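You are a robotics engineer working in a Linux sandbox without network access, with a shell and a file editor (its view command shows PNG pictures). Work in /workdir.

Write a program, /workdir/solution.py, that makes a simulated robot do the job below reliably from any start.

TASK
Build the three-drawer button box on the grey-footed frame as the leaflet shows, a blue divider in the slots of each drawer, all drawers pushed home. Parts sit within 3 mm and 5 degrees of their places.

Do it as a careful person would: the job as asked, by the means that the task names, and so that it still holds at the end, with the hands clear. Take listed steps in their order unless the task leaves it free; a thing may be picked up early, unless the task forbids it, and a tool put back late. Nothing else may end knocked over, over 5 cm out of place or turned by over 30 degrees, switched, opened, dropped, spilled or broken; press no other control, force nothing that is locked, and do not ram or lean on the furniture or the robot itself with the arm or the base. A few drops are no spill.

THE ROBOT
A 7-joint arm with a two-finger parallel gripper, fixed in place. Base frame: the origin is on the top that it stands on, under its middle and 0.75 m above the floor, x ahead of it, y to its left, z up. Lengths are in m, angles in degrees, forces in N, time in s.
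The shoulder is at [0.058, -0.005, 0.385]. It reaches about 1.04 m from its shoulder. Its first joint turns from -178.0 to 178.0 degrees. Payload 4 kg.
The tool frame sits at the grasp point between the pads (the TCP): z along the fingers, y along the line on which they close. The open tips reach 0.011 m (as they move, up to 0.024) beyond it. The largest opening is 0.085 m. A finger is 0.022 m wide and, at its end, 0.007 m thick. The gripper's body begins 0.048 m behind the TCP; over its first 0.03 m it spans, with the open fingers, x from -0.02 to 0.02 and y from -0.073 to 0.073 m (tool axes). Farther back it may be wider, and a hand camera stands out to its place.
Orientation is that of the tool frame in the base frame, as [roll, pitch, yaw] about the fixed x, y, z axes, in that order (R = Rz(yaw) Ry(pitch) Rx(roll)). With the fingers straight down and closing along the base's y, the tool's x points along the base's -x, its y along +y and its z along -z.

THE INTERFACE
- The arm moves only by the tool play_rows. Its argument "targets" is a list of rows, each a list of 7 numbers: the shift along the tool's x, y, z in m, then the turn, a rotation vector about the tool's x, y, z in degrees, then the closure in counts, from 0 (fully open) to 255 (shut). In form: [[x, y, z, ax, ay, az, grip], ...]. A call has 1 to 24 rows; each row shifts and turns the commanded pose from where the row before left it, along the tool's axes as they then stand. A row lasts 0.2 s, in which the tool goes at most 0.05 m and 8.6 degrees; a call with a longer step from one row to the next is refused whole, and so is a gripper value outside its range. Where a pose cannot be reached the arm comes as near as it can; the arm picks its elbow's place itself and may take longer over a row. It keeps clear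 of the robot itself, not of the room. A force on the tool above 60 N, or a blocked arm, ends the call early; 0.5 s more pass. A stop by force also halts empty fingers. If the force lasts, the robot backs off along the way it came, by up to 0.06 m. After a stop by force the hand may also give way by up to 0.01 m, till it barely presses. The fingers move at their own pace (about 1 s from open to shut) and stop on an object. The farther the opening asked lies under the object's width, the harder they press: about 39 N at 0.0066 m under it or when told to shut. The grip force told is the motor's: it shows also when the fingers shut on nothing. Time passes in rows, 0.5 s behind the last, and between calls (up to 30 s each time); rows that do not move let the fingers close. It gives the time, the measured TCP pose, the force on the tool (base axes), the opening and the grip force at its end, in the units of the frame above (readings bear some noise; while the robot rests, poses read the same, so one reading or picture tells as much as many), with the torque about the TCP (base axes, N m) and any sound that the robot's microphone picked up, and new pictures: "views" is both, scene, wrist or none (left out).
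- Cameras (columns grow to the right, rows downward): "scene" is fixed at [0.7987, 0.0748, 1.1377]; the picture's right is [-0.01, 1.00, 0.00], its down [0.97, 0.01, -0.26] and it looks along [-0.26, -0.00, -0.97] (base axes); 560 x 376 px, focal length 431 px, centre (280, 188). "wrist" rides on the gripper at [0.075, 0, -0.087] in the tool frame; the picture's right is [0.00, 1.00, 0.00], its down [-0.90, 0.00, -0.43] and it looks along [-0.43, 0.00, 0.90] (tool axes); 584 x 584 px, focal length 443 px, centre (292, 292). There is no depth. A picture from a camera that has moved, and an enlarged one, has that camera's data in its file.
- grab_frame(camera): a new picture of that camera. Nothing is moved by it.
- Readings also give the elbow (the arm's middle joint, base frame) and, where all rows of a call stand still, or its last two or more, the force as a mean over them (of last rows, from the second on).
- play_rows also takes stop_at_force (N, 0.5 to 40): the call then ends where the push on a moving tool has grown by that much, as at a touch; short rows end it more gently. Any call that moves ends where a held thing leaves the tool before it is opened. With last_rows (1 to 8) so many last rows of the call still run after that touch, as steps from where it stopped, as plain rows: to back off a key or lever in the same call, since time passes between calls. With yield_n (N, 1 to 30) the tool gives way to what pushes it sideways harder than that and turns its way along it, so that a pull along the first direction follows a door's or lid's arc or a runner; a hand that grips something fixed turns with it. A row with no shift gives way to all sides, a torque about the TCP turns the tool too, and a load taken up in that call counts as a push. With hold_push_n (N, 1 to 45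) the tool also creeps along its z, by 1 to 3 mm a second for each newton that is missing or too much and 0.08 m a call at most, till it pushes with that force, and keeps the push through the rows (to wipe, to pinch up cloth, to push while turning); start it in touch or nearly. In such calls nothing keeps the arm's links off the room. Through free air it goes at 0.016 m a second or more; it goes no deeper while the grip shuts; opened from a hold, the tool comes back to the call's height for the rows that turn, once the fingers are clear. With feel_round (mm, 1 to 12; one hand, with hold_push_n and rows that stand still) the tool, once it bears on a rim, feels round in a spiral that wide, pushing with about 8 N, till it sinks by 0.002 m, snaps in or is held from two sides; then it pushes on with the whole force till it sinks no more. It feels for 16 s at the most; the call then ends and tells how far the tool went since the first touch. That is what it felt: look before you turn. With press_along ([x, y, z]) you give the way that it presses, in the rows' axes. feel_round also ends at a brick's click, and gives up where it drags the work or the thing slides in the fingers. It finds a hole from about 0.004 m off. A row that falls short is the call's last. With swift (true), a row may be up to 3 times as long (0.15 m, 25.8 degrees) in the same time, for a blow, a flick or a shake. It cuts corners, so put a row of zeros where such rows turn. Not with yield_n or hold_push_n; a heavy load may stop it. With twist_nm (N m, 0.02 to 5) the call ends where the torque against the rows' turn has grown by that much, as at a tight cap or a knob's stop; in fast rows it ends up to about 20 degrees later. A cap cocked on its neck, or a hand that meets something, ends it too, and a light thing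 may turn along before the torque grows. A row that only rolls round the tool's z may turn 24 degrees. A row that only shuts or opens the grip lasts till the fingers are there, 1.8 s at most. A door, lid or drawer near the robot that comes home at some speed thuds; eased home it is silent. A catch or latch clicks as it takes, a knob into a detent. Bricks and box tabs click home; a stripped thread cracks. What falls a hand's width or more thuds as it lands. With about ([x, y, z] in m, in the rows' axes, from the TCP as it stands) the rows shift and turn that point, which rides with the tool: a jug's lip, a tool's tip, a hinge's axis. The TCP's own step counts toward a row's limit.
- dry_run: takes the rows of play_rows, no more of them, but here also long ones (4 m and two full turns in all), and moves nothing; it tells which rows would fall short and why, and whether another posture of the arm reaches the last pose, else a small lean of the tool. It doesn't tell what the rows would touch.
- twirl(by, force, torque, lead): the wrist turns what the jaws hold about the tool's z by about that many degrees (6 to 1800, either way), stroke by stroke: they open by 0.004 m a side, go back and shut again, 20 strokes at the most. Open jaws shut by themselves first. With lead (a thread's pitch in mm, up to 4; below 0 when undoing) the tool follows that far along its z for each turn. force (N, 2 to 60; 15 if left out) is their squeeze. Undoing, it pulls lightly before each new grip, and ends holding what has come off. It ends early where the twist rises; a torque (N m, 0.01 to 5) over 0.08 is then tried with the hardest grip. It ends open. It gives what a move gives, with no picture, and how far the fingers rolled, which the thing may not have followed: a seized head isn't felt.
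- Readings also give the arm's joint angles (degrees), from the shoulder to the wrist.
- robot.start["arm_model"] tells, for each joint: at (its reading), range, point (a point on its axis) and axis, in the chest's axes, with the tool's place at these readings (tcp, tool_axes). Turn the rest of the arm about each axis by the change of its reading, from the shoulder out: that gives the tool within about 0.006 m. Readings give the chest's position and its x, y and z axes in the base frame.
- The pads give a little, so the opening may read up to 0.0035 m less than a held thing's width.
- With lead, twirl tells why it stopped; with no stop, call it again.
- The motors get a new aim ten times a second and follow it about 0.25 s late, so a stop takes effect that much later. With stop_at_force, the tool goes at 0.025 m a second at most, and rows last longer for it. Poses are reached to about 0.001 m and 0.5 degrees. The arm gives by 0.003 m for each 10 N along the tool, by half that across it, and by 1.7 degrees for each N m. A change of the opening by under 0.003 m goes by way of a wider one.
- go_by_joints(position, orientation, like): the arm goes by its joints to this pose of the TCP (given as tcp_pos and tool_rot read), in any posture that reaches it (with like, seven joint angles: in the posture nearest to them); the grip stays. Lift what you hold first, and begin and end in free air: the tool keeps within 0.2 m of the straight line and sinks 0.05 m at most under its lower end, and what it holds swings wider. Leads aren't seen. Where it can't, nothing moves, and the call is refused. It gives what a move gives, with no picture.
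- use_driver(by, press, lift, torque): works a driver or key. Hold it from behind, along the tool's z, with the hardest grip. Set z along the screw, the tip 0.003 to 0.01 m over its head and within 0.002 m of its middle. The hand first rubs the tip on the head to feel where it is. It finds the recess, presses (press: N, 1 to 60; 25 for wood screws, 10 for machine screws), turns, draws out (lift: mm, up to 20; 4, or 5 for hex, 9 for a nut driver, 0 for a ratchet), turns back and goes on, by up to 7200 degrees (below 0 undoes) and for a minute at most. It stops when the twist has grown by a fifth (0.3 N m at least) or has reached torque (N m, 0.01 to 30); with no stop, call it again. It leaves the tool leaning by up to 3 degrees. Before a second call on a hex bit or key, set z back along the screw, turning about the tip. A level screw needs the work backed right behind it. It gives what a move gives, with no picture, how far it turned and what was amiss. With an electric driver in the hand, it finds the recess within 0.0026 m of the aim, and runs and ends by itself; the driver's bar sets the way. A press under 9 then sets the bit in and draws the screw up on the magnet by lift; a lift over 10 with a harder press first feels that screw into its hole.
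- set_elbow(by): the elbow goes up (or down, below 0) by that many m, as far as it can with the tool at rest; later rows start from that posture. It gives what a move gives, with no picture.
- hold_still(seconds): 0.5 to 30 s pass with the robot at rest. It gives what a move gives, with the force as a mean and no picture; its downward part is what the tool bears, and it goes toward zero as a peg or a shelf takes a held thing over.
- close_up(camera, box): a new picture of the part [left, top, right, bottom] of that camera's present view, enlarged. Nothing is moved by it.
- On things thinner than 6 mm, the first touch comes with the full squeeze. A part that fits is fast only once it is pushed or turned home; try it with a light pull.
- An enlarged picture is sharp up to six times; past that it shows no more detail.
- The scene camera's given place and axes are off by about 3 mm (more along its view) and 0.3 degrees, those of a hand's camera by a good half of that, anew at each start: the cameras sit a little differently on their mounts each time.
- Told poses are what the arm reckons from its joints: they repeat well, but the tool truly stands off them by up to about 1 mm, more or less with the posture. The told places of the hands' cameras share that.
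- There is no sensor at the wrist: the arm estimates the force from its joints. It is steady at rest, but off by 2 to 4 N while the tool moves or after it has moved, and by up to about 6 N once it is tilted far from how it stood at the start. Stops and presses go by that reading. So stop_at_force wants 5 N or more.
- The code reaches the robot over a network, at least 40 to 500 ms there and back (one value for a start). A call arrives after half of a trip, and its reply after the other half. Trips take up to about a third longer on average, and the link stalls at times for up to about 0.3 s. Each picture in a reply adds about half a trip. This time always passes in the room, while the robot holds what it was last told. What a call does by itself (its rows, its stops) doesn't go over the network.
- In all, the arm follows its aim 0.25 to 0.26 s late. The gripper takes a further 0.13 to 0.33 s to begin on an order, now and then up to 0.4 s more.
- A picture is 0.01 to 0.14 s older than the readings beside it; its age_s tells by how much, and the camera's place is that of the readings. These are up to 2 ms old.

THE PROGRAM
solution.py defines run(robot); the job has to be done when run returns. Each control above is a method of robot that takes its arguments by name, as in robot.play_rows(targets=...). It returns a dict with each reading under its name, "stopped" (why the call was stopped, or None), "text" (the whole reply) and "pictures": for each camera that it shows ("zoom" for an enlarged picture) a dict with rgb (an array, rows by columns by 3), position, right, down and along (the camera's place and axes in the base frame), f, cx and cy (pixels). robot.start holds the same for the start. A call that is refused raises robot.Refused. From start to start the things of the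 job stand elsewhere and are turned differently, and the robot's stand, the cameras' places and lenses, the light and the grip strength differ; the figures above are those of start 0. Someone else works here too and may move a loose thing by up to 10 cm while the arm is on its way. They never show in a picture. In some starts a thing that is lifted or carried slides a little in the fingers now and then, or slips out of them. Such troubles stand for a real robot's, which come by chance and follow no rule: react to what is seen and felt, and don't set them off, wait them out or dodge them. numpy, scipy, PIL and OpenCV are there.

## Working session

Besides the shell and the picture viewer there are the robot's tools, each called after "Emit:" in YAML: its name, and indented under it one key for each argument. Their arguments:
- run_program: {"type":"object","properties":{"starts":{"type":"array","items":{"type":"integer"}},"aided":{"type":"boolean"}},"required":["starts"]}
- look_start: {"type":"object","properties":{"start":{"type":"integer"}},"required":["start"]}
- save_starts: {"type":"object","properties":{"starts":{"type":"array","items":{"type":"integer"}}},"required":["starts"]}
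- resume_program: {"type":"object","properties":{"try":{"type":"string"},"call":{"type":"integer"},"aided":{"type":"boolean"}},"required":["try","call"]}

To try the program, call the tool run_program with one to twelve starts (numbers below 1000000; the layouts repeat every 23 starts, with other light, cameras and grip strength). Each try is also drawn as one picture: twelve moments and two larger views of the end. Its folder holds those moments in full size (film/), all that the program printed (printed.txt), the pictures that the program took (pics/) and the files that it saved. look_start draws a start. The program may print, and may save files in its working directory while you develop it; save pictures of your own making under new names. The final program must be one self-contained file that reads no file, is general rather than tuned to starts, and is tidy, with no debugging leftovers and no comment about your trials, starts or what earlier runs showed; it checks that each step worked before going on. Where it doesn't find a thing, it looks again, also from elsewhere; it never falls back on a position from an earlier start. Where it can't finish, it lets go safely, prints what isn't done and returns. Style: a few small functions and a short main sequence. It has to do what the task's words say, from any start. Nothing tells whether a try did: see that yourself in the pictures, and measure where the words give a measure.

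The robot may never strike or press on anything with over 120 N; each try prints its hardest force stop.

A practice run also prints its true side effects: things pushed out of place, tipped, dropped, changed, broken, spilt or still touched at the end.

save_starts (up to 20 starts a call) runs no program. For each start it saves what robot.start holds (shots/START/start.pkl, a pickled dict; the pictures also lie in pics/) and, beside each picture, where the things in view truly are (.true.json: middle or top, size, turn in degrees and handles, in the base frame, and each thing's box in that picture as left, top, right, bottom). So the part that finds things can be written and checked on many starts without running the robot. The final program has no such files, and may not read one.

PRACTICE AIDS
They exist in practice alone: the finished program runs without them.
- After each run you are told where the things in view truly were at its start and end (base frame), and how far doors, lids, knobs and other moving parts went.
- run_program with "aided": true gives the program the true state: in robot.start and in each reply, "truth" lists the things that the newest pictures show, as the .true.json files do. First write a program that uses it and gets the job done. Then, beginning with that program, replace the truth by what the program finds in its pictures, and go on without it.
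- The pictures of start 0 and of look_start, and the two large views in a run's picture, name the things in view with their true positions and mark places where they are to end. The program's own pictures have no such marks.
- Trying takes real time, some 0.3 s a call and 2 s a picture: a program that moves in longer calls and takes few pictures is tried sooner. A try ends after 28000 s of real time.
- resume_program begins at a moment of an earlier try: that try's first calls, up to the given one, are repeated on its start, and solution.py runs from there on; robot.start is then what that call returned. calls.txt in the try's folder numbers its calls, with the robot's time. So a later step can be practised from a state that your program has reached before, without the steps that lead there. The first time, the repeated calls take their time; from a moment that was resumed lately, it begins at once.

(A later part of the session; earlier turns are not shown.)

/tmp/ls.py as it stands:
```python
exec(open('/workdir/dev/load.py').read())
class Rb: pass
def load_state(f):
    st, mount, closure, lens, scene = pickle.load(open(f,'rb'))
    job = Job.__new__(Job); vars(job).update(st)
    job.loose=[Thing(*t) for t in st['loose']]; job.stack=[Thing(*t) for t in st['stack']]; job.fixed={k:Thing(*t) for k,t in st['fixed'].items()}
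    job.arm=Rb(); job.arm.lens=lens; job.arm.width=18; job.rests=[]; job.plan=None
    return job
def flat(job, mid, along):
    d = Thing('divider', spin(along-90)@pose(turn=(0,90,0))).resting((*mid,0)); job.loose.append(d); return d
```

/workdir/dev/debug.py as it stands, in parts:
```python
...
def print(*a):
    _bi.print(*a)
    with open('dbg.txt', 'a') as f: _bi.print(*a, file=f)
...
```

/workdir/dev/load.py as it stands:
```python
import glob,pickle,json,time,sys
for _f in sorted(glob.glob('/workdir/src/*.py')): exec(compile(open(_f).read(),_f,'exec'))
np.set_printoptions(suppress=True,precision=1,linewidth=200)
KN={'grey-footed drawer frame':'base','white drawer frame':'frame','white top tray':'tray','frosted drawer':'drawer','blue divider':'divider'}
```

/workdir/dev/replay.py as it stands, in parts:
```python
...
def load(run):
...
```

```bash
cd /workdir; cat > /tmp/t8.py <<'E'
exec(open('/tmp/ls.py').read())
import re
for run in ('050_start4','050_start9','050_start16','046_start73','046_start79','044_start57'):
    try: start, log = pickle.load(open(f'/workdir/runs/{run}/log.pkl','rb'))
    except Exception as e: print(run, e); continue
    print(run)
    for n,(name,kw,r) in enumerate(log):
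        if isinstance(r,dict) and n>20 and (name=='go_by_joints' and abs(1000*r['tcp_pos'][2])<400 or 'heard' in r['text']):
            T = Rotation.from_euler('xyz', r['tool_rot'], degrees=True).as_matrix()
            print('  ', n+1, name, 1000*np.array(r['tcp_pos']), np.round(T[:,2],2).tolist(), [l for l in r['text'].split('\n') if 'heard' in l])
E
python3 /tmp/t8.py | cut -c1-130; for r in 046_start73 046_start79; do grep -A40 tip_out runs/$r/dbg.txt | grep "fallen divider" | head -2; done
```

```text
050_start4
   69 go_by_joints [522.9 511.8 277.3] [-0.0, 0.0, -1.0] []
   70 go_by_joints [526.5 515.3 276.8] [0.2, 0.22, -0.95] []
   71 go_by_joints [526.1 515.2 277.2] [0.38, 0.43, -0.82] []
   72 go_by_joints [526.6 514.6 277.1] [0.53, 0.59, -0.61] []
   73 go_by_joints [526.7 515.3 277.3] [0.63, 0.7, -0.34] []
   74 go_by_joints [526.6 514.9 277.2] [0.67, 0.74, -0.04] []
   76 play_rows [526.4 515.4 276.5] [0.65, 0.72, 0.26] ['heard: thud, thud, thud']
   79 go_by_joints [526.2 515.3 276.9] [0.65, 0.72, 0.26] []
   80 go_by_joints [525.9 515.7 277.3] [0.67, 0.74, -0.04] []
   81 go_by_joints [526.6 515.2 276.9] [0.63, 0.7, -0.34] []
   82 go_by_joints [526.7 515.7 277.3] [0.53, 0.59, -0.61] []
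   83 go_by_joints [526.2 515.1 277.4] [0.38, 0.43, -0.82] []
   84 go_by_joints [526.4 515.  276.7] [0.2, 0.22, -0.95] []
   85 go_by_joints [523.4 512.  277.1] [-0.0, 0.0, -1.0] []
050_start9
   83 go_by_joints [498.8 539.  229.7] [0.0, -0.0, -1.0] []
   84 go_by_joints [498.3 539.3 230.1] [0.19, 0.23, -0.95] []
   85 go_by_joints [498.5 539.1 230.3] [0.36, 0.44, -0.82] []
   86 go_by_joints [498.8 538.8 230. ] [0.5, 0.62, -0.61] ['heard: thud, thud']
   87 go_by_joints [498.3 538.5 229.5] [0.59, 0.73, -0.34] []
   88 go_by_joints [498.2 539.  229.8] [0.63, 0.78, -0.04] []
   93 go_by_joints [498.7 539.6 230.1] [0.61, 0.75, 0.26] []
   94 go_by_joints [498.4 538.8 230.3] [0.63, 0.78, -0.05] []
   95 go_by_joints [498.7 538.8 229.6] [0.59, 0.73, -0.35] []
   96 go_by_joints [498.2 539.1 230.2] [0.5, 0.62, -0.6] []
   97 go_by_joints [498.7 539.2 230.3] [0.36, 0.45, -0.82] []
   98 go_by_joints [498.  539.  230.2] [0.19, 0.23, -0.95] []
   99 go_by_joints [498.1 538.4 229.5] [-0.0, -0.0, -1.0] []
050_start16
   68 go_by_joints [729.4  65.7 336.4] [-0.0, -0.0, -1.0] []
   69 go_by_joints [754.2  68.1 337. ] [0.3, 0.03, -0.95] []
   70 go_by_joints [753.6  67.8 336.5] [0.57, 0.06, -0.82] ['heard: thud']
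   71 go_by_joints [754.2  68.5 337.2] [0.79, 0.08, -0.61] []
   72 go_by_joints [754.2  68.  336.7] [0.94, 0.1, -0.34] []
   73 go_by_joints [754.1  67.7 336.6] [0.99, 0.11, -0.05] []
   78 go_by_joints [753.9  68.1 337. ] [0.96, 0.1, 0.26] []
   79 go_by_joints [753.6  68.4 337. ] [0.99, 0.1, -0.04] []
   80 go_by_joints [754.4  68.  337.2] [0.94, 0.1, -0.34] []
   81 go_by_joints [753.9  67.6 337. ] [0.79, 0.08, -0.61] []
   82 go_by_joints [754.2  68.2 336.5] [0.57, 0.06, -0.82] []
   83 go_by_joints [754.   67.9 336.1] [0.3, 0.03, -0.95] []
   84 go_by_joints [729.6  65.4 336.4] [0.0, 0.0, -1.0] []
046_start73
   166 go_by_joints [549.5 486.9 278.5] [0.0, -0.0, -1.0] []
   167 go_by_joints [553.4 490.3 278.3] [0.19, 0.19, -0.97] []
   168 go_by_joints [553.1 489.7 277.6] [0.35, 0.35, -0.87] []
   169 go_by_joints [553.1 489.4 278.8] [0.5, 0.5, -0.71] []
   170 go_by_joints [553.  490.  277.9] [0.61, 0.61, -0.5] []
   171 go_by_joints [553.2 489.9 277.8] [0.68, 0.68, -0.26] []
   172 go_by_joints [552.8 490.2 278.2] [0.71, 0.71, -0.0] ['heard: thud']
   177 go_by_joints [553.5 489.5 278.1] [0.68, 0.68, 0.26] []
   178 go_by_joints [552.6 489.9 277.7] [0.71, 0.71, 0.0] []
   179 go_by_joints [552.4 489.6 277.5] [0.68, 0.69, -0.26] []
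   180 go_by_joints [553.7 490.1 278.2] [0.61, 0.61, -0.5] []
   181 go_by_joints [552.6 489.8 278.2] [0.5, 0.5, -0.71] []
   182 go_by_joints [552.5 490.3 277.6] [0.35, 0.35, -0.87] []
   183 go_by_joints [553.  489.6 277.8] [0.18, 0.18, -0.97] []
   184 go_by_joints [548.8 486.3 277.8] [0.0, -0.0, -1.0] []
   369 play_rows [461.6 238.7 240.1] [-0.01, -0.0, -1.0] ['heard: thud']
   440 play_rows [ 254.9 -142.6  219.4] [0.0, -0.01, -1.0] ['heard: thud']
046_start79
   71 go_by_joints [710.9 245.9 229.9] [-0.0, -0.0, -1.0] []
   72 go_by_joints [711.9 245.9 229.9] [0.24, 0.09, -0.97] []
   73 go_by_joints [711.5 246.1 230.3] [0.47, 0.18, -0.87] []
   74 go_by_joints [711.2 245.8 229.7] [0.66, 0.25, -0.71] []
   75 go_by_joints [710.9 246.2 229. ] [0.81, 0.31, -0.5] []
   76 go_by_joints [711.5 245.8 229.7] [0.9, 0.34, -0.26] ['heard: thud']
   77 go_by_joints [711.4 245.8 230.1] [0.93, 0.36, -0.0] []
   82 go_by_joints [711.8 245.3 230.4] [0.9, 0.34, 0.26] []
   83 go_by_joints [711.  246.  229.6] [0.93, 0.36, 0.0] []
   84 go_by_joints [711.4 246.2 229.8] [0.9, 0.35, -0.26] []
   85 go_by_joints [711.5 246.  230.4] [0.81, 0.31, -0.5] []
   86 go_by_joints [712.1 245.9 230.1] [0.66, 0.25, -0.71] []
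   87 go_by_joints [711.5 246.  229.9] [0.47, 0.18, -0.87] []
   88 go_by_joints [711.8 246.1 229.8] [0.24, 0.09, -0.97] []
   89 go_by_joints [711.8 245.9 229.6] [0.0, -0.0, -1.0] []
   276 play_rows [517.7 -14.7 280.1] [-0.0, 0.0, -1.0] ['heard: thud']
   413 play_rows [331.6  -1.  218.1] [-0.01, -0.01, -1.0] ['heard: thud']
044_start57
   143 play_rows [612.7 173.8 187.1] [0.03, -0.35, -0.94] ['heard: thud']
   327 play_rows [665.   55.4 230.6] [-0.07, 0.69, -0.72] ['heard: thud']
   345 play_rows [742.7  93.  221.4] [0.26, 0.02, -0.96] ['heard: thud']
[ 380.7 c205]    v44 fallen divider share 0.97 surplus 115 blue 0.96 mid [827.8 451.4  16.9] low 15.3 up [-1.0, -0.0, -0.01]
[ 217.6 c97]    v22 fallen divider share 0.55 surplus -41 blue 0.00 mid [557.  317.7  54.9] low 35.3 up [-0.53, 0.05, 0.85]
[ 217.6 c98]    v23 fallen divider share 0.60 surplus -3 blue 0.00 mid [ -0.6 833.9  69.7] low 45.0 up [-0.75, -0.21, -0.63]
```

```bash
cd /workdir && cat dev/build.sh && dev/build.sh && python3 -c "import ast;ast.parse(open('solution.py').read())" && wc -l solution.py src/*.py && awk 'length>120' src/*.py | wc -l && cat dev/debug.py
```

```text
#!/bin/bash
cd /workdir; cat src/*.py > solution.py; [ "$1" = final ] || cat dev/debug.py $1 >> solution.py; python3 -c "import solution" && wc -l solution.py; rm -rf __pycache__
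1772 solution.py
  1772 solution.py
   190 src/a_geo.py
   181 src/b_vision.py
   212 src/c_survey.py
   200 src/d_arm.py
   331 src/e_plan.py
   535 src/f_job.py
  3421 total
0


# ================= DEBUG LAYER (development builds only) =================
import pickle as _pk, time as _tm, sys as _sy
np.set_printoptions(suppress=True, precision=1, linewidth=200)
_S = {'n': 0, 'clock': 0, 'calls': 0, 't0': _tm.time(), 'log': [], 'job': None}
import builtins as _bi
def _p(*a):
    with open('dbg.txt', 'a') as f: _bi.print(f"[{_S['clock']:6.1f} c{_S['calls']}]", *a, file=f)
def print(*a):
    _bi.print(*a)
    with open('dbg.txt', 'a') as f: _bi.print(*a, file=f)
def _ps(T):
    return f"{T[:3,3]} yaw {heading(T[:3,0]):.2f} tilt {np.degrees(T[2,0]):.2f},{np.degrees(T[2,1]):.2f}"
class _Proxy:
    def __init__(s, r): s._r = r; s.start = r.start; s.Refused = r.Refused
    def __getattr__(s, name):
        f = getattr(s._r, name)
        def g(**kw):
            _S['calls'] += 1
            try: r = f(**kw)
            except s.Refused as e:
                _p('REFUSED', name, str(e)[:200]); _S['log'].append((name, kw, e.args)); raise
            _S['log'].append((name, kw, r)); _S['clock'] = r.get('clock', _S['clock']); _S['last'] = r
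            if r.get('stopped'): _p('   STOP', r['stopped'][:60], r.get('force'), r.get('tcp_pos'), r.get('joint angles'))
            extra = [l for l in r['text'].split('\n') if any(w in l.lower() for w in ('sound', 'heard', 'thud', 'click', 'short', 'leant', 'out of reach')) and name != 'set_elbow']
            if name == 'set_elbow': _p('   elbow', r['joint angles'])
            if extra: _p('   TEXT', extra)
            return r
        return g
_view0 = Arm.view
def _view(self, camera, box=None):
    v = _view0(self, camera, box); r = _S['last']['pictures']
    _S['n'] += 1; v.n = _S['n']; v.canvas = cv2.resize((r['zoom'] if box else r[camera])['rgb'][..., ::-1], None, fx=1.5, fy=1.5, interpolation=cv2.INTER_CUBIC)
    if not _S.get('quiet'): cv2.imwrite(f'v{v.n:03d}.jpg', v.canvas)
    return v
Arm.view = _view
def _draw(view, t, others):
    px, nm, _ = view.sight(t, pose(), others)
    if len(px) and not _S.get('quiet'):
        miss, c = view.nearest_edges(px, nm, 2)
        for p, ok in zip(px, (abs(miss) < 1) & (c > 0.015)):
            cv2.circle(view.canvas, tuple(np.round((p * 1.5 + .25) * 4).astype(int)), 4, (0, 255, 0) if ok else (0, 0, 255), -1, cv2.LINE_AA, 2)
        cv2.imwrite(f'v{view.n:03d}.jpg', view.canvas)
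    return len(px)
_locate0, _identify0 = locate, identify
def locate(view, thing, reach, others=(), slack=RESTING, pivot=None):
    t = _locate0(view, thing, reach, others, slack, pivot)
    who = _sy._getframe(1).f_code.co_name
    if who not in ('__init__', 'identify', 'slid_box', 'in_hand', '<listcomp>', '<genexpr>', 'refresh_drawer', 'settled') and (t.share > 0 or who != 'refresh'):
        n = _draw(view, t, others) if who != 'refresh' or t.share > GOOD else t.count
        if who != 'refresh' or n > 60 and (thing in _S['job'].stack or norm(offset(thing.pose, t.pose)[:3]) > 7 and t.share > GOOD):
            d = offset(thing.pose, t.pose) if pivot is None else offset(pivot, t.pose @ inv(thing.pose) @ pivot)
            _p(f'   v{view.n} {who} {t.kind} share {t.share:.2f} n {n:.0f} d {d[:3]} {np.round(d[3:],2).tolist()}', _ps(t.pose) if who != 'look' else '')
    return t
def identify(view, spot, rests, others=(), reach=30):
    t = _identify0(view, spot, rests, others, reach); n = _draw(view, t, others)
    _p(f'   v{view.n} identify {t.kind} share {t.share:.2f} surplus {t.surplus:.0f} blue {blueness(view, t):.2f} n {n}', _ps(t.pose)); return t
_in_hand0 = in_hand
def in_hand(view, held, tool, others):
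    try: t = _in_hand0(view, held, tool, others)
    except Slid:
        _draw(view, held, others); _p(f'   v{view.n} in_hand {held.kind} TOO FAR'); raise
    n = _draw(view, t, others); d = offset(tool, t.pose @ inv(held.pose) @ tool)
    _p(f'   v{view.n} in_hand {t.kind} share {t.share:.2f} n {n} d {d[:3]} {np.round(d[3:],2).tolist()}', 'SLID' if abs(d[[0,2,4]]).max() > .2 else '', strip_marks(view, tool) if t.kind == 'divider' else ''); return t
_ease0 = Arm.ease
def _ease(self, *a, **k):
    goal = a[-1]; d0 = offset(self.tool, goal); r = _ease0(self, *a, **k)
    d = offset(self.tool, goal); _p(f"   ease {norm(d0[:3]):.0f} left {goal[:3,3]-self.tool[:3,3]} {d[3:]} F {_S['last']['force']}"); return r
Arm.ease = _ease
def _trace(name, show):
    f = globals()[name]
    def g(job, *a, **k):
        _S['job'] = job; _p(name, show(job, *a, **k)); return f(job, *a, **k)
    globals()[name] = g
_trace('fetch', lambda j, p: f"{p.part.kind} {_ps(p.part.pose)} at {p.grasp.closed[:3,3]} down {(p.part.pose @ p.grasp.opened)[:3,2]} roll {p.grasp.roll} w {p.grasp.width} dip {p.grasp.dip} cost {p.cost:.1f} joints {j.arm.joints}" + (f' DETOUR to {_ps(goal_of(p.target))}' if p.target.host not in j.stack else ''))
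_trace('insert', lambda j, t: f"{j.held.kind} pull {t.pull} misses {j.misses} w {j.arm.width:.1f} joints {j.arm.joints}")
_trace('let_go', lambda j, w: f"{_ps(w)} joints {j.arm.joints} ideal {posture(j.arm.tool)}")
_trace('survey', lambda j: dict(j.missing()))
_trace('park', lambda j, *a: a)
_trace('drag', lambda j, t: f'{t.middle} up {t.pose[2,:3]} along {heading(t.pose[:3,1]):.0f}')
_trace('tip_out', lambda j, t: f'{t.kind} {t.middle}')
_trace('set_down', lambda j: f'w {j.arm.width:.1f}')
_trace('recover', lambda j, put_back: f'put_back {put_back} w {j.arm.width:.1f}')
_settled0 = settled
def settled(view, thing, others):
    _p(f'   v{view.n} free {thing.kind} share {thing.share:.2f} surplus {thing.surplus:.0f} mid {thing.middle} up {np.round(thing.pose[2,:3],2).tolist()}')
    t = _settled0(view, thing, others); n = _draw(view, t, ())
    _p(f'   v{view.n} fallen {t.kind} share {t.share:.2f} surplus {t.surplus:.0f} blue {blueness(view, t):.2f} mid {t.middle} low {t.corners[:,2].min():.1f} up {np.round(t.pose[2,:3],2).tolist()}'); return t
_push0 = push_home
def push_home(job, divider, target):
    out = lambda: -offset(job.top_frame.pose @ pose(SEATS['drawer']), target.host.pose)[1]
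    o = out(); _push0(job, divider, target); _p(f'   drawn_out {o:.1f} {out():.1f}')
_foot0 = has_foot
def has_foot(view, frame):
    o = _foot0(view, frame); _p(f'   v{view.n} has_foot {o}'); return o
_err0 = Thing.error
def _err(self, where):
    e = _err0(self, where); d = offset(where, self.pose); who = _sy._getframe(1).f_code.co_name
    if who not in ('<lambda>', 'in_hand', 'look', 'slid_box', 'slid_divider'): _p(f'   {who} error {self.kind} {e:.1f} {d[:3]} {d[3:]}')
    return e
Thing.error = _err
_attempt0 = attempt
def attempt(job, kind):
    _S['job'] = job
    if _tm.time() - _S['t0'] > _S.get('limit', 800): return None
    if job.held is None and job.stack:
        st = {k: v for k, v in vars(job).items() if k not in ('arm', 'plan', 'rests')}
        def raw(t): return (t.kind, t.pose, t.boxes)
        st.update(loose=[raw(t) for t in job.loose], stack=[raw(t) for t in job.stack], fixed={k: raw(t) for k, t in job.fixed.items()}, dropped=job.dropped and raw(job.dropped))
        _pk.dump((st, job.arm.mount, job.arm.closure, job.arm.lens, job.arm.robot.start['pictures']['scene']), open(f"state{_S['calls']}.pkl", 'wb'))
    _p('attempt', job.done, kind)
    return _attempt0(job, kind)
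_run0 = run
def run(robot):
    try: _run0(_Proxy(robot))
    finally:
        _p('END real', round(_tm.time() - _S['t0']), 'done', _S['job'].done if _S['job'] else None)
        if not _S.get('quiet'): _pk.dump((robot.start, _S['log']), open('log.pkl', 'wb'))
_wipe0 = Arm.wipe
def _wipe(self, shift):
    a = self.tool[:3, 3]; _wipe0(self, shift); _p('   wipe', shift, 'went', self.tool[:3, 3] - a, _S['last']['force'], _S['last']['joint angles'])
Arm.wipe = _wipe
```

```bash
cd /workdir && cat src/f_job.py
```

```text
# ---------------------------------------------------------------- looking

class Job:
    """What is known of the table: fixed things, loose parts, the box so far, and the part in the hand."""

    def __init__(self, robot):
        self.arm, self.loose, self.stack = Arm(robot), [], []
        self.fixed = {kind: Thing(kind, pose()) for kind in ('stand', 'table')}
        self.held = self.grip = self.plan = self.dropped = self.wood = None
        self.rests = []         # where the held part is set down if it doesn't go onto the box
        self.failed = []        # tool poses of grasps, and courses of drags, that came to nothing
        self.box_seen, self.elbow_margin = False, ELBOW_MARGINS[0]
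        self.misses = 0         # how often the present step's part has been tried in its seat

    @property
    def done(self):
        return max(0, len(self.stack) - 1)

    @property
    def top_frame(self):
        return [t for t in self.stack if t.kind in ('base', 'frame')][-1]

    @property
    def known(self):
        return self.loose + self.stack * self.box_seen

    @property
    def open_parts(self):
        """Those that a divider can fall into."""
        return [t for t in self.loose if t.kind != 'divider'] + [t for t in self.stack[-1:] if t.kind == 'drawer']

    def things(self, *without):
        return [t for t in [*self.fixed.values(), *self.loose, *self.stack] if t not in without]

    def carried_at(self, tool):
        return [hand(tool, max(18, self.arm.width))] + ([] if self.held is None else [self.held.at(tool @ self.grip)])

    def gap_at(self, tool, things):
        return min(carried.gap(things) for carried in self.carried_at(tool))

    def missing(self):
        needed = collections.Counter(STEPS[self.done:] + [self.done] * (not self.box_seen))
        return needed - collections.Counter(t.kind for t in [*self.loose, self.held] if t)

    def move(self, thing, where):
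        """Takes a thing's new pose; a frame of the box takes the whole box along."""
        thing.pose = where
        if thing in self.stack:
            for part, place in zip(self.stack, PLACES):
                part.pose = where @ pose(place - PLACES[self.stack.index(thing)])

    def add(self, thing):
        if thing.kind == self.done:
            self.stack, self.box_seen = self.stack or [Thing('base', thing.pose)], True
            self.move(self.stack[0], thing.pose)
        else:
            self.loose = [t for t in self.loose if t.kind != thing.kind or norm(t.middle - thing.middle) > 15] + [thing]

    def accounts_for(self, spot):
        return any(norm((t.middle - spot)[:2]) < 60 for t in self.known)

    def forget(self, thing):
        if thing in self.stack:
            self.box_seen = False
        self.loose = [t for t in self.loose if t is not thing]


def close_up(job, camera, view, spot):
    half = int(min(125 * view.scale(spot), view.size.min() / 2 - 1))
    u, v = np.clip(view.project(spot), half, view.size - half - 1).astype(int).tolist()
    close = job.arm.view(camera, [u - half, v - half, u + half, v + half])
    close.blockers = view.blockers
    return close


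def levelled(thing, height):
    return thing.at(pose((*thing.pose[:2, 3], height), (0, 0, heading(thing.pose[:3, 0]))))


def illusory(job, view, thing):
    """Whether a find would lie deep in something fixed, or is a drawing on the leaflet."""
    drawn = 'leaflet' in job.fixed and job.fixed['leaflet'].hides([thing.middle], view.eye).any()
    return drawn or thing.gap(job.fixed.values()) < -30


def search_boxes(job, camera, view):
    """Identifies what stands at each likely spot, until no box part is missing."""
    frame, tray, drawer = (Thing(kind, pose()) for kind in ('frame', 'tray', 'drawer'))
    box = Thing(job.done, pose((0, 0, 8)))
    spots = box_spots(view)
    if job.done and not job.box_seen:
        spots = [job.stack[0].middle] + box_spots(view, job.stack[-1].middle[2] * 0.7) + spots
    for spot in spots:
        if set(job.missing()) - {'divider'} and not job.accounts_for(spot):
            close = close_up(job, camera, view, spot + (0, 0, 25))
            found = identify(close, spot, [frame, tray, drawer, box], job.known, reach=36)
            if found.kind in ('frame', 0):
                if (footed := has_foot(close, found)) is None:
                    continue
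                found = identify(close, found.middle, [box if footed else frame], job.known, reach=12)
            sound = found.share > GOOD and found.surplus > 45 and not illusory(job, view, found)
            if sound and found.kind in job.missing():
                job.add(levelled(found, 8 * (found.kind == job.done)))


def search_rack(job, camera, view):
    """Finds the rack, with the dividers that stand in it to begin with."""
    for spot in rack_spots(view):
        if 'rack' not in job.fixed and not job.accounts_for(spot):
            close = close_up(job, camera, view, spot + (0, 0, 25))
            found = identify(close, spot, [Thing('full rack', pose())], job.known, reach=36)
            if found.share > GOOD and found.surplus > 80:
                job.fixed['rack'] = Thing('rack', levelled(found, 0).pose)
                job.loose += [Thing('divider', job.fixed['rack'].pose @ pose(slot)) for slot in SLOTS]


def divider_near(job, close, spot):
    """A divider, standing or fallen, that accounts for blue which the known ones don't."""
    blue = blue_only(close, [t for t in job.known if t.kind == 'divider'])
    standing = identify(blue, spot, [Thing('divider', pose((0, 0, 6)))], job.known, reach=66)
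    fallen = identify_fallen(blue, spot, 'divider', job.known, reach=66)
    lies = plausible(blue, fallen) and fallen.surplus > standing.surplus + 10 and abs(fallen.pose[2, 2]) < 0.9
    found = fallen if lies else standing
    if found.share < 0.5 or found.surplus < 10 or blueness(blue, found) < 0.2 or illusory(job, close, found):
        return None
    return found if lies else levelled(found, 6)


def search_dividers(job, camera, view):
    """Picks the dividers that have got lost out of each blue spot."""
    for spot in divider_spots(view) * ('rack' in job.fixed):
        if 'divider' in job.missing():
            close = close_up(job, camera, view, spot + (0, 0, 25))
            for _ in SLOTS:
                if 'divider' not in job.missing() or (found := divider_near(job, close, spot)) is None:
                    break
                job.add(found)


def search_dropped(job, camera, view):
    """Looks for the box part that last left the hand: at a slant on the table below, and on the box if that is near."""
    part, fits = job.dropped, []
    if part is None or part.kind not in set(job.missing()) - {'divider'}:
        return
    near = norm((part.middle - job.top_frame.middle)[:2]) < 150
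    for spot in [part.middle * (1, 1, 0)] + [apply(job.top_frame.pose, (0, 0, z)) for z in (4, 44) if near]:
        fit = identify_fallen(close_up(job, camera, view, spot + (0, 0, 25)), spot, part.kind, job.known, reach=66)
        if fit.share > GOOD and fit.surplus > 40 and plausible(view, fit) and fit.gap(job.stack) > -12:
            fits.append(fit)
    if fits:
        job.add(max(fits, key=lambda t: t.surplus))


def search_inside(job, camera, view):
    """Looks for a divider inside the other parts. Unless it stands in the slots, it is taken to lie on the floor."""
    for part in job.open_parts * ('rack' in job.fixed):
        dividers = [t for t in [*job.known, job.held] if t and t.kind == 'divider']
        opening = Thing('opening', part.pose, block((-45, 45), (-48, 48), (15, 16)))
        area = np.sum(unknown_blue(view, dividers) & view.outline(opening)) / view.scale(part.middle) ** 2
        if area > 200 and 'divider' in job.missing():
            seated = Thing('divider', part.pose @ pose(SEATS['divider']))
            fit = locate(close_up(job, camera, view, part.middle), seated, (6, 6, 0, 0, 0, 2), job.known)
            job.add(fit if fit.share > 0.85 else seated.turned((0, 90, 0)).resting(apply(part.pose, (28, 0, 3))))


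def room_corner(leaflet, rack, wood):
    """The room's walls, square to the rack: one just behind the leaflet's prop, one just past the table's left end."""
    yaw = heading(leaflet.pose[:3, 0])
    where = pose(leaflet.middle * (1, 1, 0), (0, 0, yaw + wrap(4 * (heading(rack.pose[:3, 0]) - yaw)) / 4))
    end = apply(inv(where), GRID[around(wood, 0, 24) > 0.9])[:, 0].min() - 60
    walls = block((end, 2000), (150, 900), (0, 2000)) + block((-2000, end), (-2000, 900), (0, 2000))
    return Thing('corner', where, walls)


def park(job, turn, lean):
    """Draws the arm in toward its stand, clear of the scene camera's view, with the wrist camera looking out."""
    arm, scene = job.arm, 1000 * np.array(job.arm.robot.start['pictures']['scene']['position'])
    bearing = np.clip(heading(scene - SHOULDER) + turn, -100, 70)
    goal, high = outward(bearing, 360, 450, lean), raised(arm.tool, max(0, 360 - arm.tool[2, 3]))
    path = [within_reach(spin(wrap(bearing - heading(wrist_of(high))) * k / 8) @ high) for k in range(8)]
    walls = [t for t in job.fixed.values() if t.kind == 'corner']
    with contextlib.suppress(Trouble):      # a swing goes wide, so the arm first turns away from the walls
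        arm.follow(*path[:1 + sum(hand(tool).gap(walls) < 200 for tool in path)])
    if arm.tool[2, 3] < 260:
        raise Trouble('the hand has not got up into free air')
    if hand(goal, arm.width).gap(job.fixed.values()) > 30:
        arm.swing(goal)


def search(job, camera, parked=False):
    """Looks for what is missing in one picture. With the arm parked, the scene shows the table and the leaflet too."""
    view = job.arm.view(camera)
    view.blockers = job.carried_at(job.arm.tool)
    if camera == 'scene' and parked:
        job.wood = table_maps(view, 0)[0]
        leaflet = find_leaflet(view)
        if leaflet.share > GOOD:
            job.fixed['leaflet'] = leaflet.grown(8)
    for finder in (search_boxes, search_rack, search_dropped, search_inside, search_dividers):
        finder(job, camera, view)
    if 'leaflet' in job.fixed and 'rack' in job.fixed and 'corner' not in job.fixed:
        job.fixed['corner'] = room_corner(job.fixed['leaflet'], job.fixed['rack'], job.wood)


def survey(job):
    """Looks for everything that is missing, with both cameras and from one place after another."""
    for place in [None] * bool(job.stack) + [(0, 25), (-50, 35), (50, 35), (0, 55), (0, 0)]:
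        if place:
            park(job, *place)
        else:
            travel(job, within_reach(raised(job.arm.tool, min(140, 400 - job.arm.tool[2, 3]))))
        for camera in ('scene', 'wrist') if place else ('wrist', 'scene'):
            search(job, camera, parked=bool(place))
            if not job.missing() and 'leaflet' in job.fixed:
                return


def look(job):
    """A wrist view, with the held part measured anew in it, since it may slide in the fingers."""
    view, tool, part = job.arm.view('wrist'), job.arm.tool, job.held
    if part is not None:
        if job.arm.width < 1:
            raise Trouble('the hand is empty')
        fit = in_hand(view, part.at(tool @ job.grip), tool, job.things())
        if fit.count and fit.share < 0.4:
            raise Slid(f'the {part.kind} cannot be made out in the fingers')
        part.pose, job.grip = fit.pose, inv(tool) @ fit.pose
        view.blockers.append(fit.grown(1))
    return view


def refresh(job, view, things, reach, slack=RESTING):
    """Measures anew those of the things that the view shows well."""
    for thing in things:
        fit = locate(view, thing, (reach, reach, 0, 0, 0, 2), job.things(thing), slack)
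        if fit.share > GOOD and fit.surplus > 25:
            thing.pose = fit.pose


def refresh_drawer(job, view, drawer):
    """Measures the box's top drawer anew. If it has come out, it counts as a loose part again."""
    home, out = (locate(view, drawer, (1.5, reach, 0, 0, 0, 2), job.things(drawer), KNOWN, drawer.pose)
                 for reach in (1.5, 24))
    if out.share > max(GOOD, home.share + 0.1) and out.error(drawer.pose) > 3 or 0 < max(out.share, home.share) < 0.55:
        drawer.pose = out.pose
        job.loose.append(job.stack.pop())
        raise Trouble('the drawer has come out')
    refresh(job, view, [drawer], 1.5, KNOWN)


def sight(job, thing, tool, doubt=(100, 100, 0)):
    """Goes to look at a thing with the hand turned as at that tool pose, and measures it.
    A drawer of the box is found by way of its frame."""
    travel(job, viewpoint(job, thing, tool), doubt)
    view, outer = look(job), job.top_frame if thing in job.stack else thing
    perched = thing.kind == 'divider' and thing.gap(job.stack) > 5      # it may stand on the rack, or on the table
    fit = locate(view, outer, (16, 16, 12 * perched, 0, 0, 7), job.things(outer))
    if thing in job.loose and (fit.share < 0.85 or not thing.upright):
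        fallen = settled(view, locate_fallen(view, fit, job.things(thing)), job.things(thing))
        fit = fallen if fallen.share > fit.share + 0.1 or not thing.upright else fit
    if fit.share < GOOD or not (fit.upright or plausible(view, fit)):
        job.forget(thing)
        raise Trouble(f'the {thing.kind} is not where it was')
    job.move(outer, fit.pose)
    if thing in job.loose:
        job.add(thing)      # in case it has been counted twice
    if thing is not outer:
        refresh_drawer(job, view, thing)
    refresh(job, view, [t for t in job.things(thing, *job.stack) if t.kind in ('frame', 'drawer', 'tray', 'rack')], 10)
    return view


# ---------------------------------------------------------------- handling

DITHERS = [(0, 0, 0), (0, 0, 0), (0.8, 0, 0), (-0.8, 0, 0), (0, -0.8, 0)]     # added to the aim, try by try


def travel(job, goal, doubt=0, down=True):
    """Goes up, across just clear of everything, and down to the goal, or else stays above it."""
    if job.arm.twisted:
        park(job, 0, 0)
    job.arm.glide(clear_height(job, route(job.arm.tool, goal), doubt), job.things())
    if down:
        job.arm.follow(goal, goal)


def pinch(job, part, grasp):
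    """Closes the fingers on a part; gives the part as it should then be."""
    arm, (*before, tool) = job.arm, approach(part, grasp)
    travel(job, before[0], down=False)
    arm.grip(grasp.opening)
    feel = 4 * (grasp.width > 3)        # beside a flat divider, the fingertips feel for what it lies on
    if arm.ease(*before, raised(tool, -feel), step=5) > 3 + 1.5 * feel:
        raise Trouble(f'the fingers met something on the way to the {part.kind}')
    if feel:
        arm.follow(raised(arm.tool, 1.2))
    miss = offset(tool, arm.tool) * (1, 0, 1, 0, 1, 0)
    arm.grip(0)
    job.forget(part)
    if not 0.9 * grasp.width - 1.2 < arm.width < grasp.width + 2.5 + (grasp.roll + grasp.dip) / 3:
        raise Trouble(f'the fingers did not close on the {part.kind} as they should')
    return part.at(arm.tool @ inv(grasp.closed @ pose(miss[:3], miss[3:])))


def fetch(job, plan):
    """Pinches the plan's part, notes how it shows in the fingers, and lifts it off."""
    arm, part, grasp, believed = job.arm, plan.part, plan.grasp, plan.part.pose
    tool = part.pose @ grasp.opened
    job.failed.append(tool)
    sight(job, part, raised(tool, 20))
    if part.error(believed) > 35 or picking_effort(job, part, grasp) == np.inf:
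        raise Trouble(f'the {part.kind} lies otherwise than it seemed')
    fit = pinch(job, part, grasp)
    job.failed.pop()
    if part.kind != 'divider':
        view, slack = arm.view('wrist'), FIRM + SLIDING * (0.5 + grasp.roll / 8)
        fit = locate(view, fit, (0, 2, 0, 0, 0, 0), job.things(part), FIRM, arm.tool)
        fit = traced(view, locate(view, fit, (1.5, 0, grasp.roll / 8, 0, 0, 0), (), slack, arm.tool))
    job.held, job.plan, job.grip, part.edges = part, plan, inv(arm.tool) @ fit.pose, fit.edges
    job.rests = [plan.target] * (plan.target.host is None)
    if part.kind != 'divider' and part.upright and part.corners[:, 2].min() < 5:
        job.rests.append(Target(None, part.pose))
        job.wood[norm((GRID - part.middle)[..., :2], axis=2) < 90] = 1
    arm.follow(raised(arm.tool, 20), step=8)


def let_go(job, where):
    part, job.held = job.held, None
    part.pose, part.edges, job.dropped = where, None, part.at(where)
    job.arm.release()
    if part in job.stack:
        job.box_seen = True
    else:
        job.loose.append(part)


def handiest(job, targets):
    """The target that suits the held part best as it sits in the fingers, if any does."""
    start = Plan(0, job.held, job.plan.grasp._replace(closed=inv(job.grip)))
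    return best_transfer(job, job.held, [start], targets).target


def resting_place(job):
    """Where the held part can be set down: as planned, where it came from, on a bare spot, or straight below."""
    for targets in [*([rest] for rest in job.rests), rests_for(job, job.held)]:
        if target := handiest(job, targets):
            return target.seat
    below = job.held.at(job.arm.tool @ job.grip)
    return below.resting(below.middle * (1, 1, 0)).pose


def set_down(job):
    """Lowers the held part until it bears, allowing that it may hang low in the fingers, and lets go."""
    place = resting_place(job)
    travel(job, raised(place, 45) @ inv(job.grip), (0, 0, 45), down=False)
    job.arm.ease(raised(place, -1) @ inv(job.grip), step=4, force=10)
    let_go(job, place)


def way_in(kind, target):
    """Offsets from the seat, in the axes of the host, through which a part goes home.
    A close-fitting part goes in tilted, its low end first and then against its wall, which makes room for the other."""
    out = -target.pull
    if kind == 'drawer':
        return [pose((-2.3, out, 54), (0, 4, 0)), *2 * [pose((-2.3, out, 45.5), (0, 4, 0))],
                *2 * [pose((0.9, out, 45.5), (0, 4, 0))], pose((1.2, out, 39)), pose((0, out, 30)), pose((0, out, 2)),
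                *3 * [pose((0, 0.8, 2))], pose((0, 0.8, -1))]
    if kind == 'divider':
        return [pose((0, -3, 46), (-5, 0, 0)), *2 * [pose((0, -3, 37), (-5, 0, 0))],
                *2 * [pose((0, 0.7, 37), (-5, 0, 0))], pose((0, 1, 32)), pose((0, 0.7, -1))]
    return [pose((0, 0, 13)), pose((0, 0, -1))]


def insert(job, target):
    """Lowers the held part into its seat, sliding a drawer home, and checks that it sits there."""
    arm, part, way = job.arm, job.held, way_in(job.held.kind, target)

    def tool_at(step):
        return target.host.pose @ pose(DITHERS[job.misses % len(DITHERS)]) @ step @ target.seat @ inv(job.grip)

    sight(job, target.host, raised(tool_at(way[0]), -10))
    travel(job, raised(tool_at(way[0]), 4))
    refresh(job, look(job), [target.host], 3, KNOWN)
    arm.settle(tool_at(way[0]))
    arm.ease(*map(tool_at, way[1:]))
    job.misses += 1
    look(job)
    if part.error(goal_of(target)) > 3.5:
        raise Trouble(f'the {part.kind} did not go home')


def confirm(job, part, target):
    """Checks, with a second look if need be, that the part that was let go sits in its place."""
    for _ in range(2):
        view = sight(job, part, job.arm.tool, 0)
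        if part.kind in ('drawer', 'divider'):
            refresh(job, view, {job.top_frame, target.host}, 3, KNOWN)
        free, seated = (polish(view, part.at(p), p, KNOWN, job.things(part)) for p in (part.pose, goal_of(target)))
        if seated.share > free.share - 0.05:    # seen nearly edge-on, a part fits several poses alike
            part.pose = seated.pose
        if part.error(goal_of(target)) < 2.8:
            return
    raise Trouble(f'the {part.kind} is not in its place')


def push_home(job, divider, target):
    """Where a divider has dragged its drawer out a little, pinches it again and pushes the drawer back by it."""
    drawer, tool, back = target.host, inv(job.grip), target.host.pose[:3, 1]
    out = -offset(job.top_frame.pose @ pose(SEATS['drawer']), drawer.pose)[1]
    if out > 1.2:
        pinch(job, divider, job.plan.grasp._replace(opened=tool, closed=tool))
        job.held, drawer.pose = divider, moved(drawer.pose, back * out)
        job.arm.ease(moved(job.arm.tool, back * (out + 1)))
        let_go(job, goal_of(target))
        confirm(job, divider, target)


def install(job):
    """Puts the held part onto the box, in the handiest way that its grip allows."""
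    part, target = job.held, handiest(job, targets_for(job, job.held.kind)) or job.plan.target
    insert(job, target)
    let_go(job, part.pose)
    confirm(job, part, target)
    if part.kind == 'divider':
        push_home(job, part, target)
    job.forget(part)
    job.stack.append(part)
    job.misses = 0


def drag(job, part):
    """Draws a lying divider into the open with the shut fingertips."""
    arm, (press, shift) = job.arm, drag_for(job, part)
    job.failed.append(course_of(shift))     # should it be needed again, another way is tried
    travel(job, raised(press, 20), down=False)
    arm.grip(0)
    arm.ease(raised(press, -20), step=5)
    arm.wipe(shift)


def deliver(job):
    """Takes the held part to where its plan leads."""
    if job.plan.target.host is not None and job.held.kind == STEPS[job.done]:
        install(job)
    else:
        set_down(job)


def tip_out(job, holder):
    """Takes up a part in which a divider lies, turns it over above bare table, rocks it, and puts it back."""
    if holder in job.stack:
        job.loose.append(job.stack.pop())
    plan = tipping_plan(job, holder)
    if plan.part is None:
        raise Trouble(f'the {holder.kind} with the divider in it cannot be taken')
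    fetch(job, plan)
    path = tipping_path(job)
    travel(job, path[0])
    for tool in path:
        job.arm.swing(tool)
    job.arm.follow(*18 * [path[-1] @ pose(turn=(0, -7.5, 0)), path[-1]])
    for tool in path[::-1]:
        job.arm.swing(tool)
    search(job, 'scene')        # so that the part isn't set down on the divider
    deliver(job)


def make_way(job, kind):
    """Where no part can be taken: tips out a divider that lies in another part, draws one out of its corner,
    or has the parts looked for anew."""
    print(f'No {kind} can be taken as things lie')
    for part in strays(job)[:1] or [t for t in job.loose if t.kind == kind]:
        if part.kind == 'divider' and holder_of(job, part):
            job.forget(part)
            tip_out(job, holder_of(job, part))
        elif part.kind == 'divider' and not part.upright:
            believed = part.pose
            sight(job, part, pointing(part.middle + (0, 0, 40), heading(part.middle - SHOULDER)))
            if part.error(believed) < 5:
                job.forget(part)
                drag(job, part)
        else:
            job.forget(part)


def attempt(job, kind):
    """One go at a step of the leaflet: its part is put in, or something is moved to make that possible."""
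    if job.missing():
        survey(job)
    if not job.box_seen or 'rack' not in job.fixed:
        raise Trouble('the grey-footed frame or the rack is not to be seen')
    if job.held is None:
        plan = choose_plan(job, kind)
        if plan.part is None:
            return make_way(job, kind)
        fetch(job, plan)
    deliver(job)


def recover(job, put_back):
    """Gets the hand clear, and sets a held part down if asked to."""
    arm = job.arm
    if job.held is not None and arm.width < 1:
        job.dropped, job.held = job.held.at(arm.tool @ job.grip), None
    if job.held is None:
        arm.release()
    arm.follow(clear_height(job, [arm.tool])[0], step=10)
    if put_back and job.held is not None:
        set_down(job)


def build(job):
    """Works through the steps; a part that has slid, or missed its seat three times, is gripped anew."""
    goes, trouble = collections.Counter(), None
    while job.done < len(STEPS) and goes[job.done] < 25:
        goes[job.done] += 1
        try:
            if trouble:
                recover(job, put_back=isinstance(trouble, Slid) or job.misses % 3 == 0 < job.misses)
            trouble = attempt(job, STEPS[job.done])
        except (Trouble, job.arm.robot.Refused, ValueError) as error:       # the last: a picture shows nothing to fit
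            print(f'Step {job.done + 1}: {error}')
            trouble = error


def run(robot):
    job = Job(robot)
    build(job)
    with contextlib.suppress(Trouble):
        recover(job, put_back=True)
    with contextlib.suppress(Trouble):
        job.arm.follow(within_reach(raised(job.arm.tool, 100)))
    if job.done < len(STEPS):
        print('Not done:', ', '.join(STEPS[job.done:]))
```

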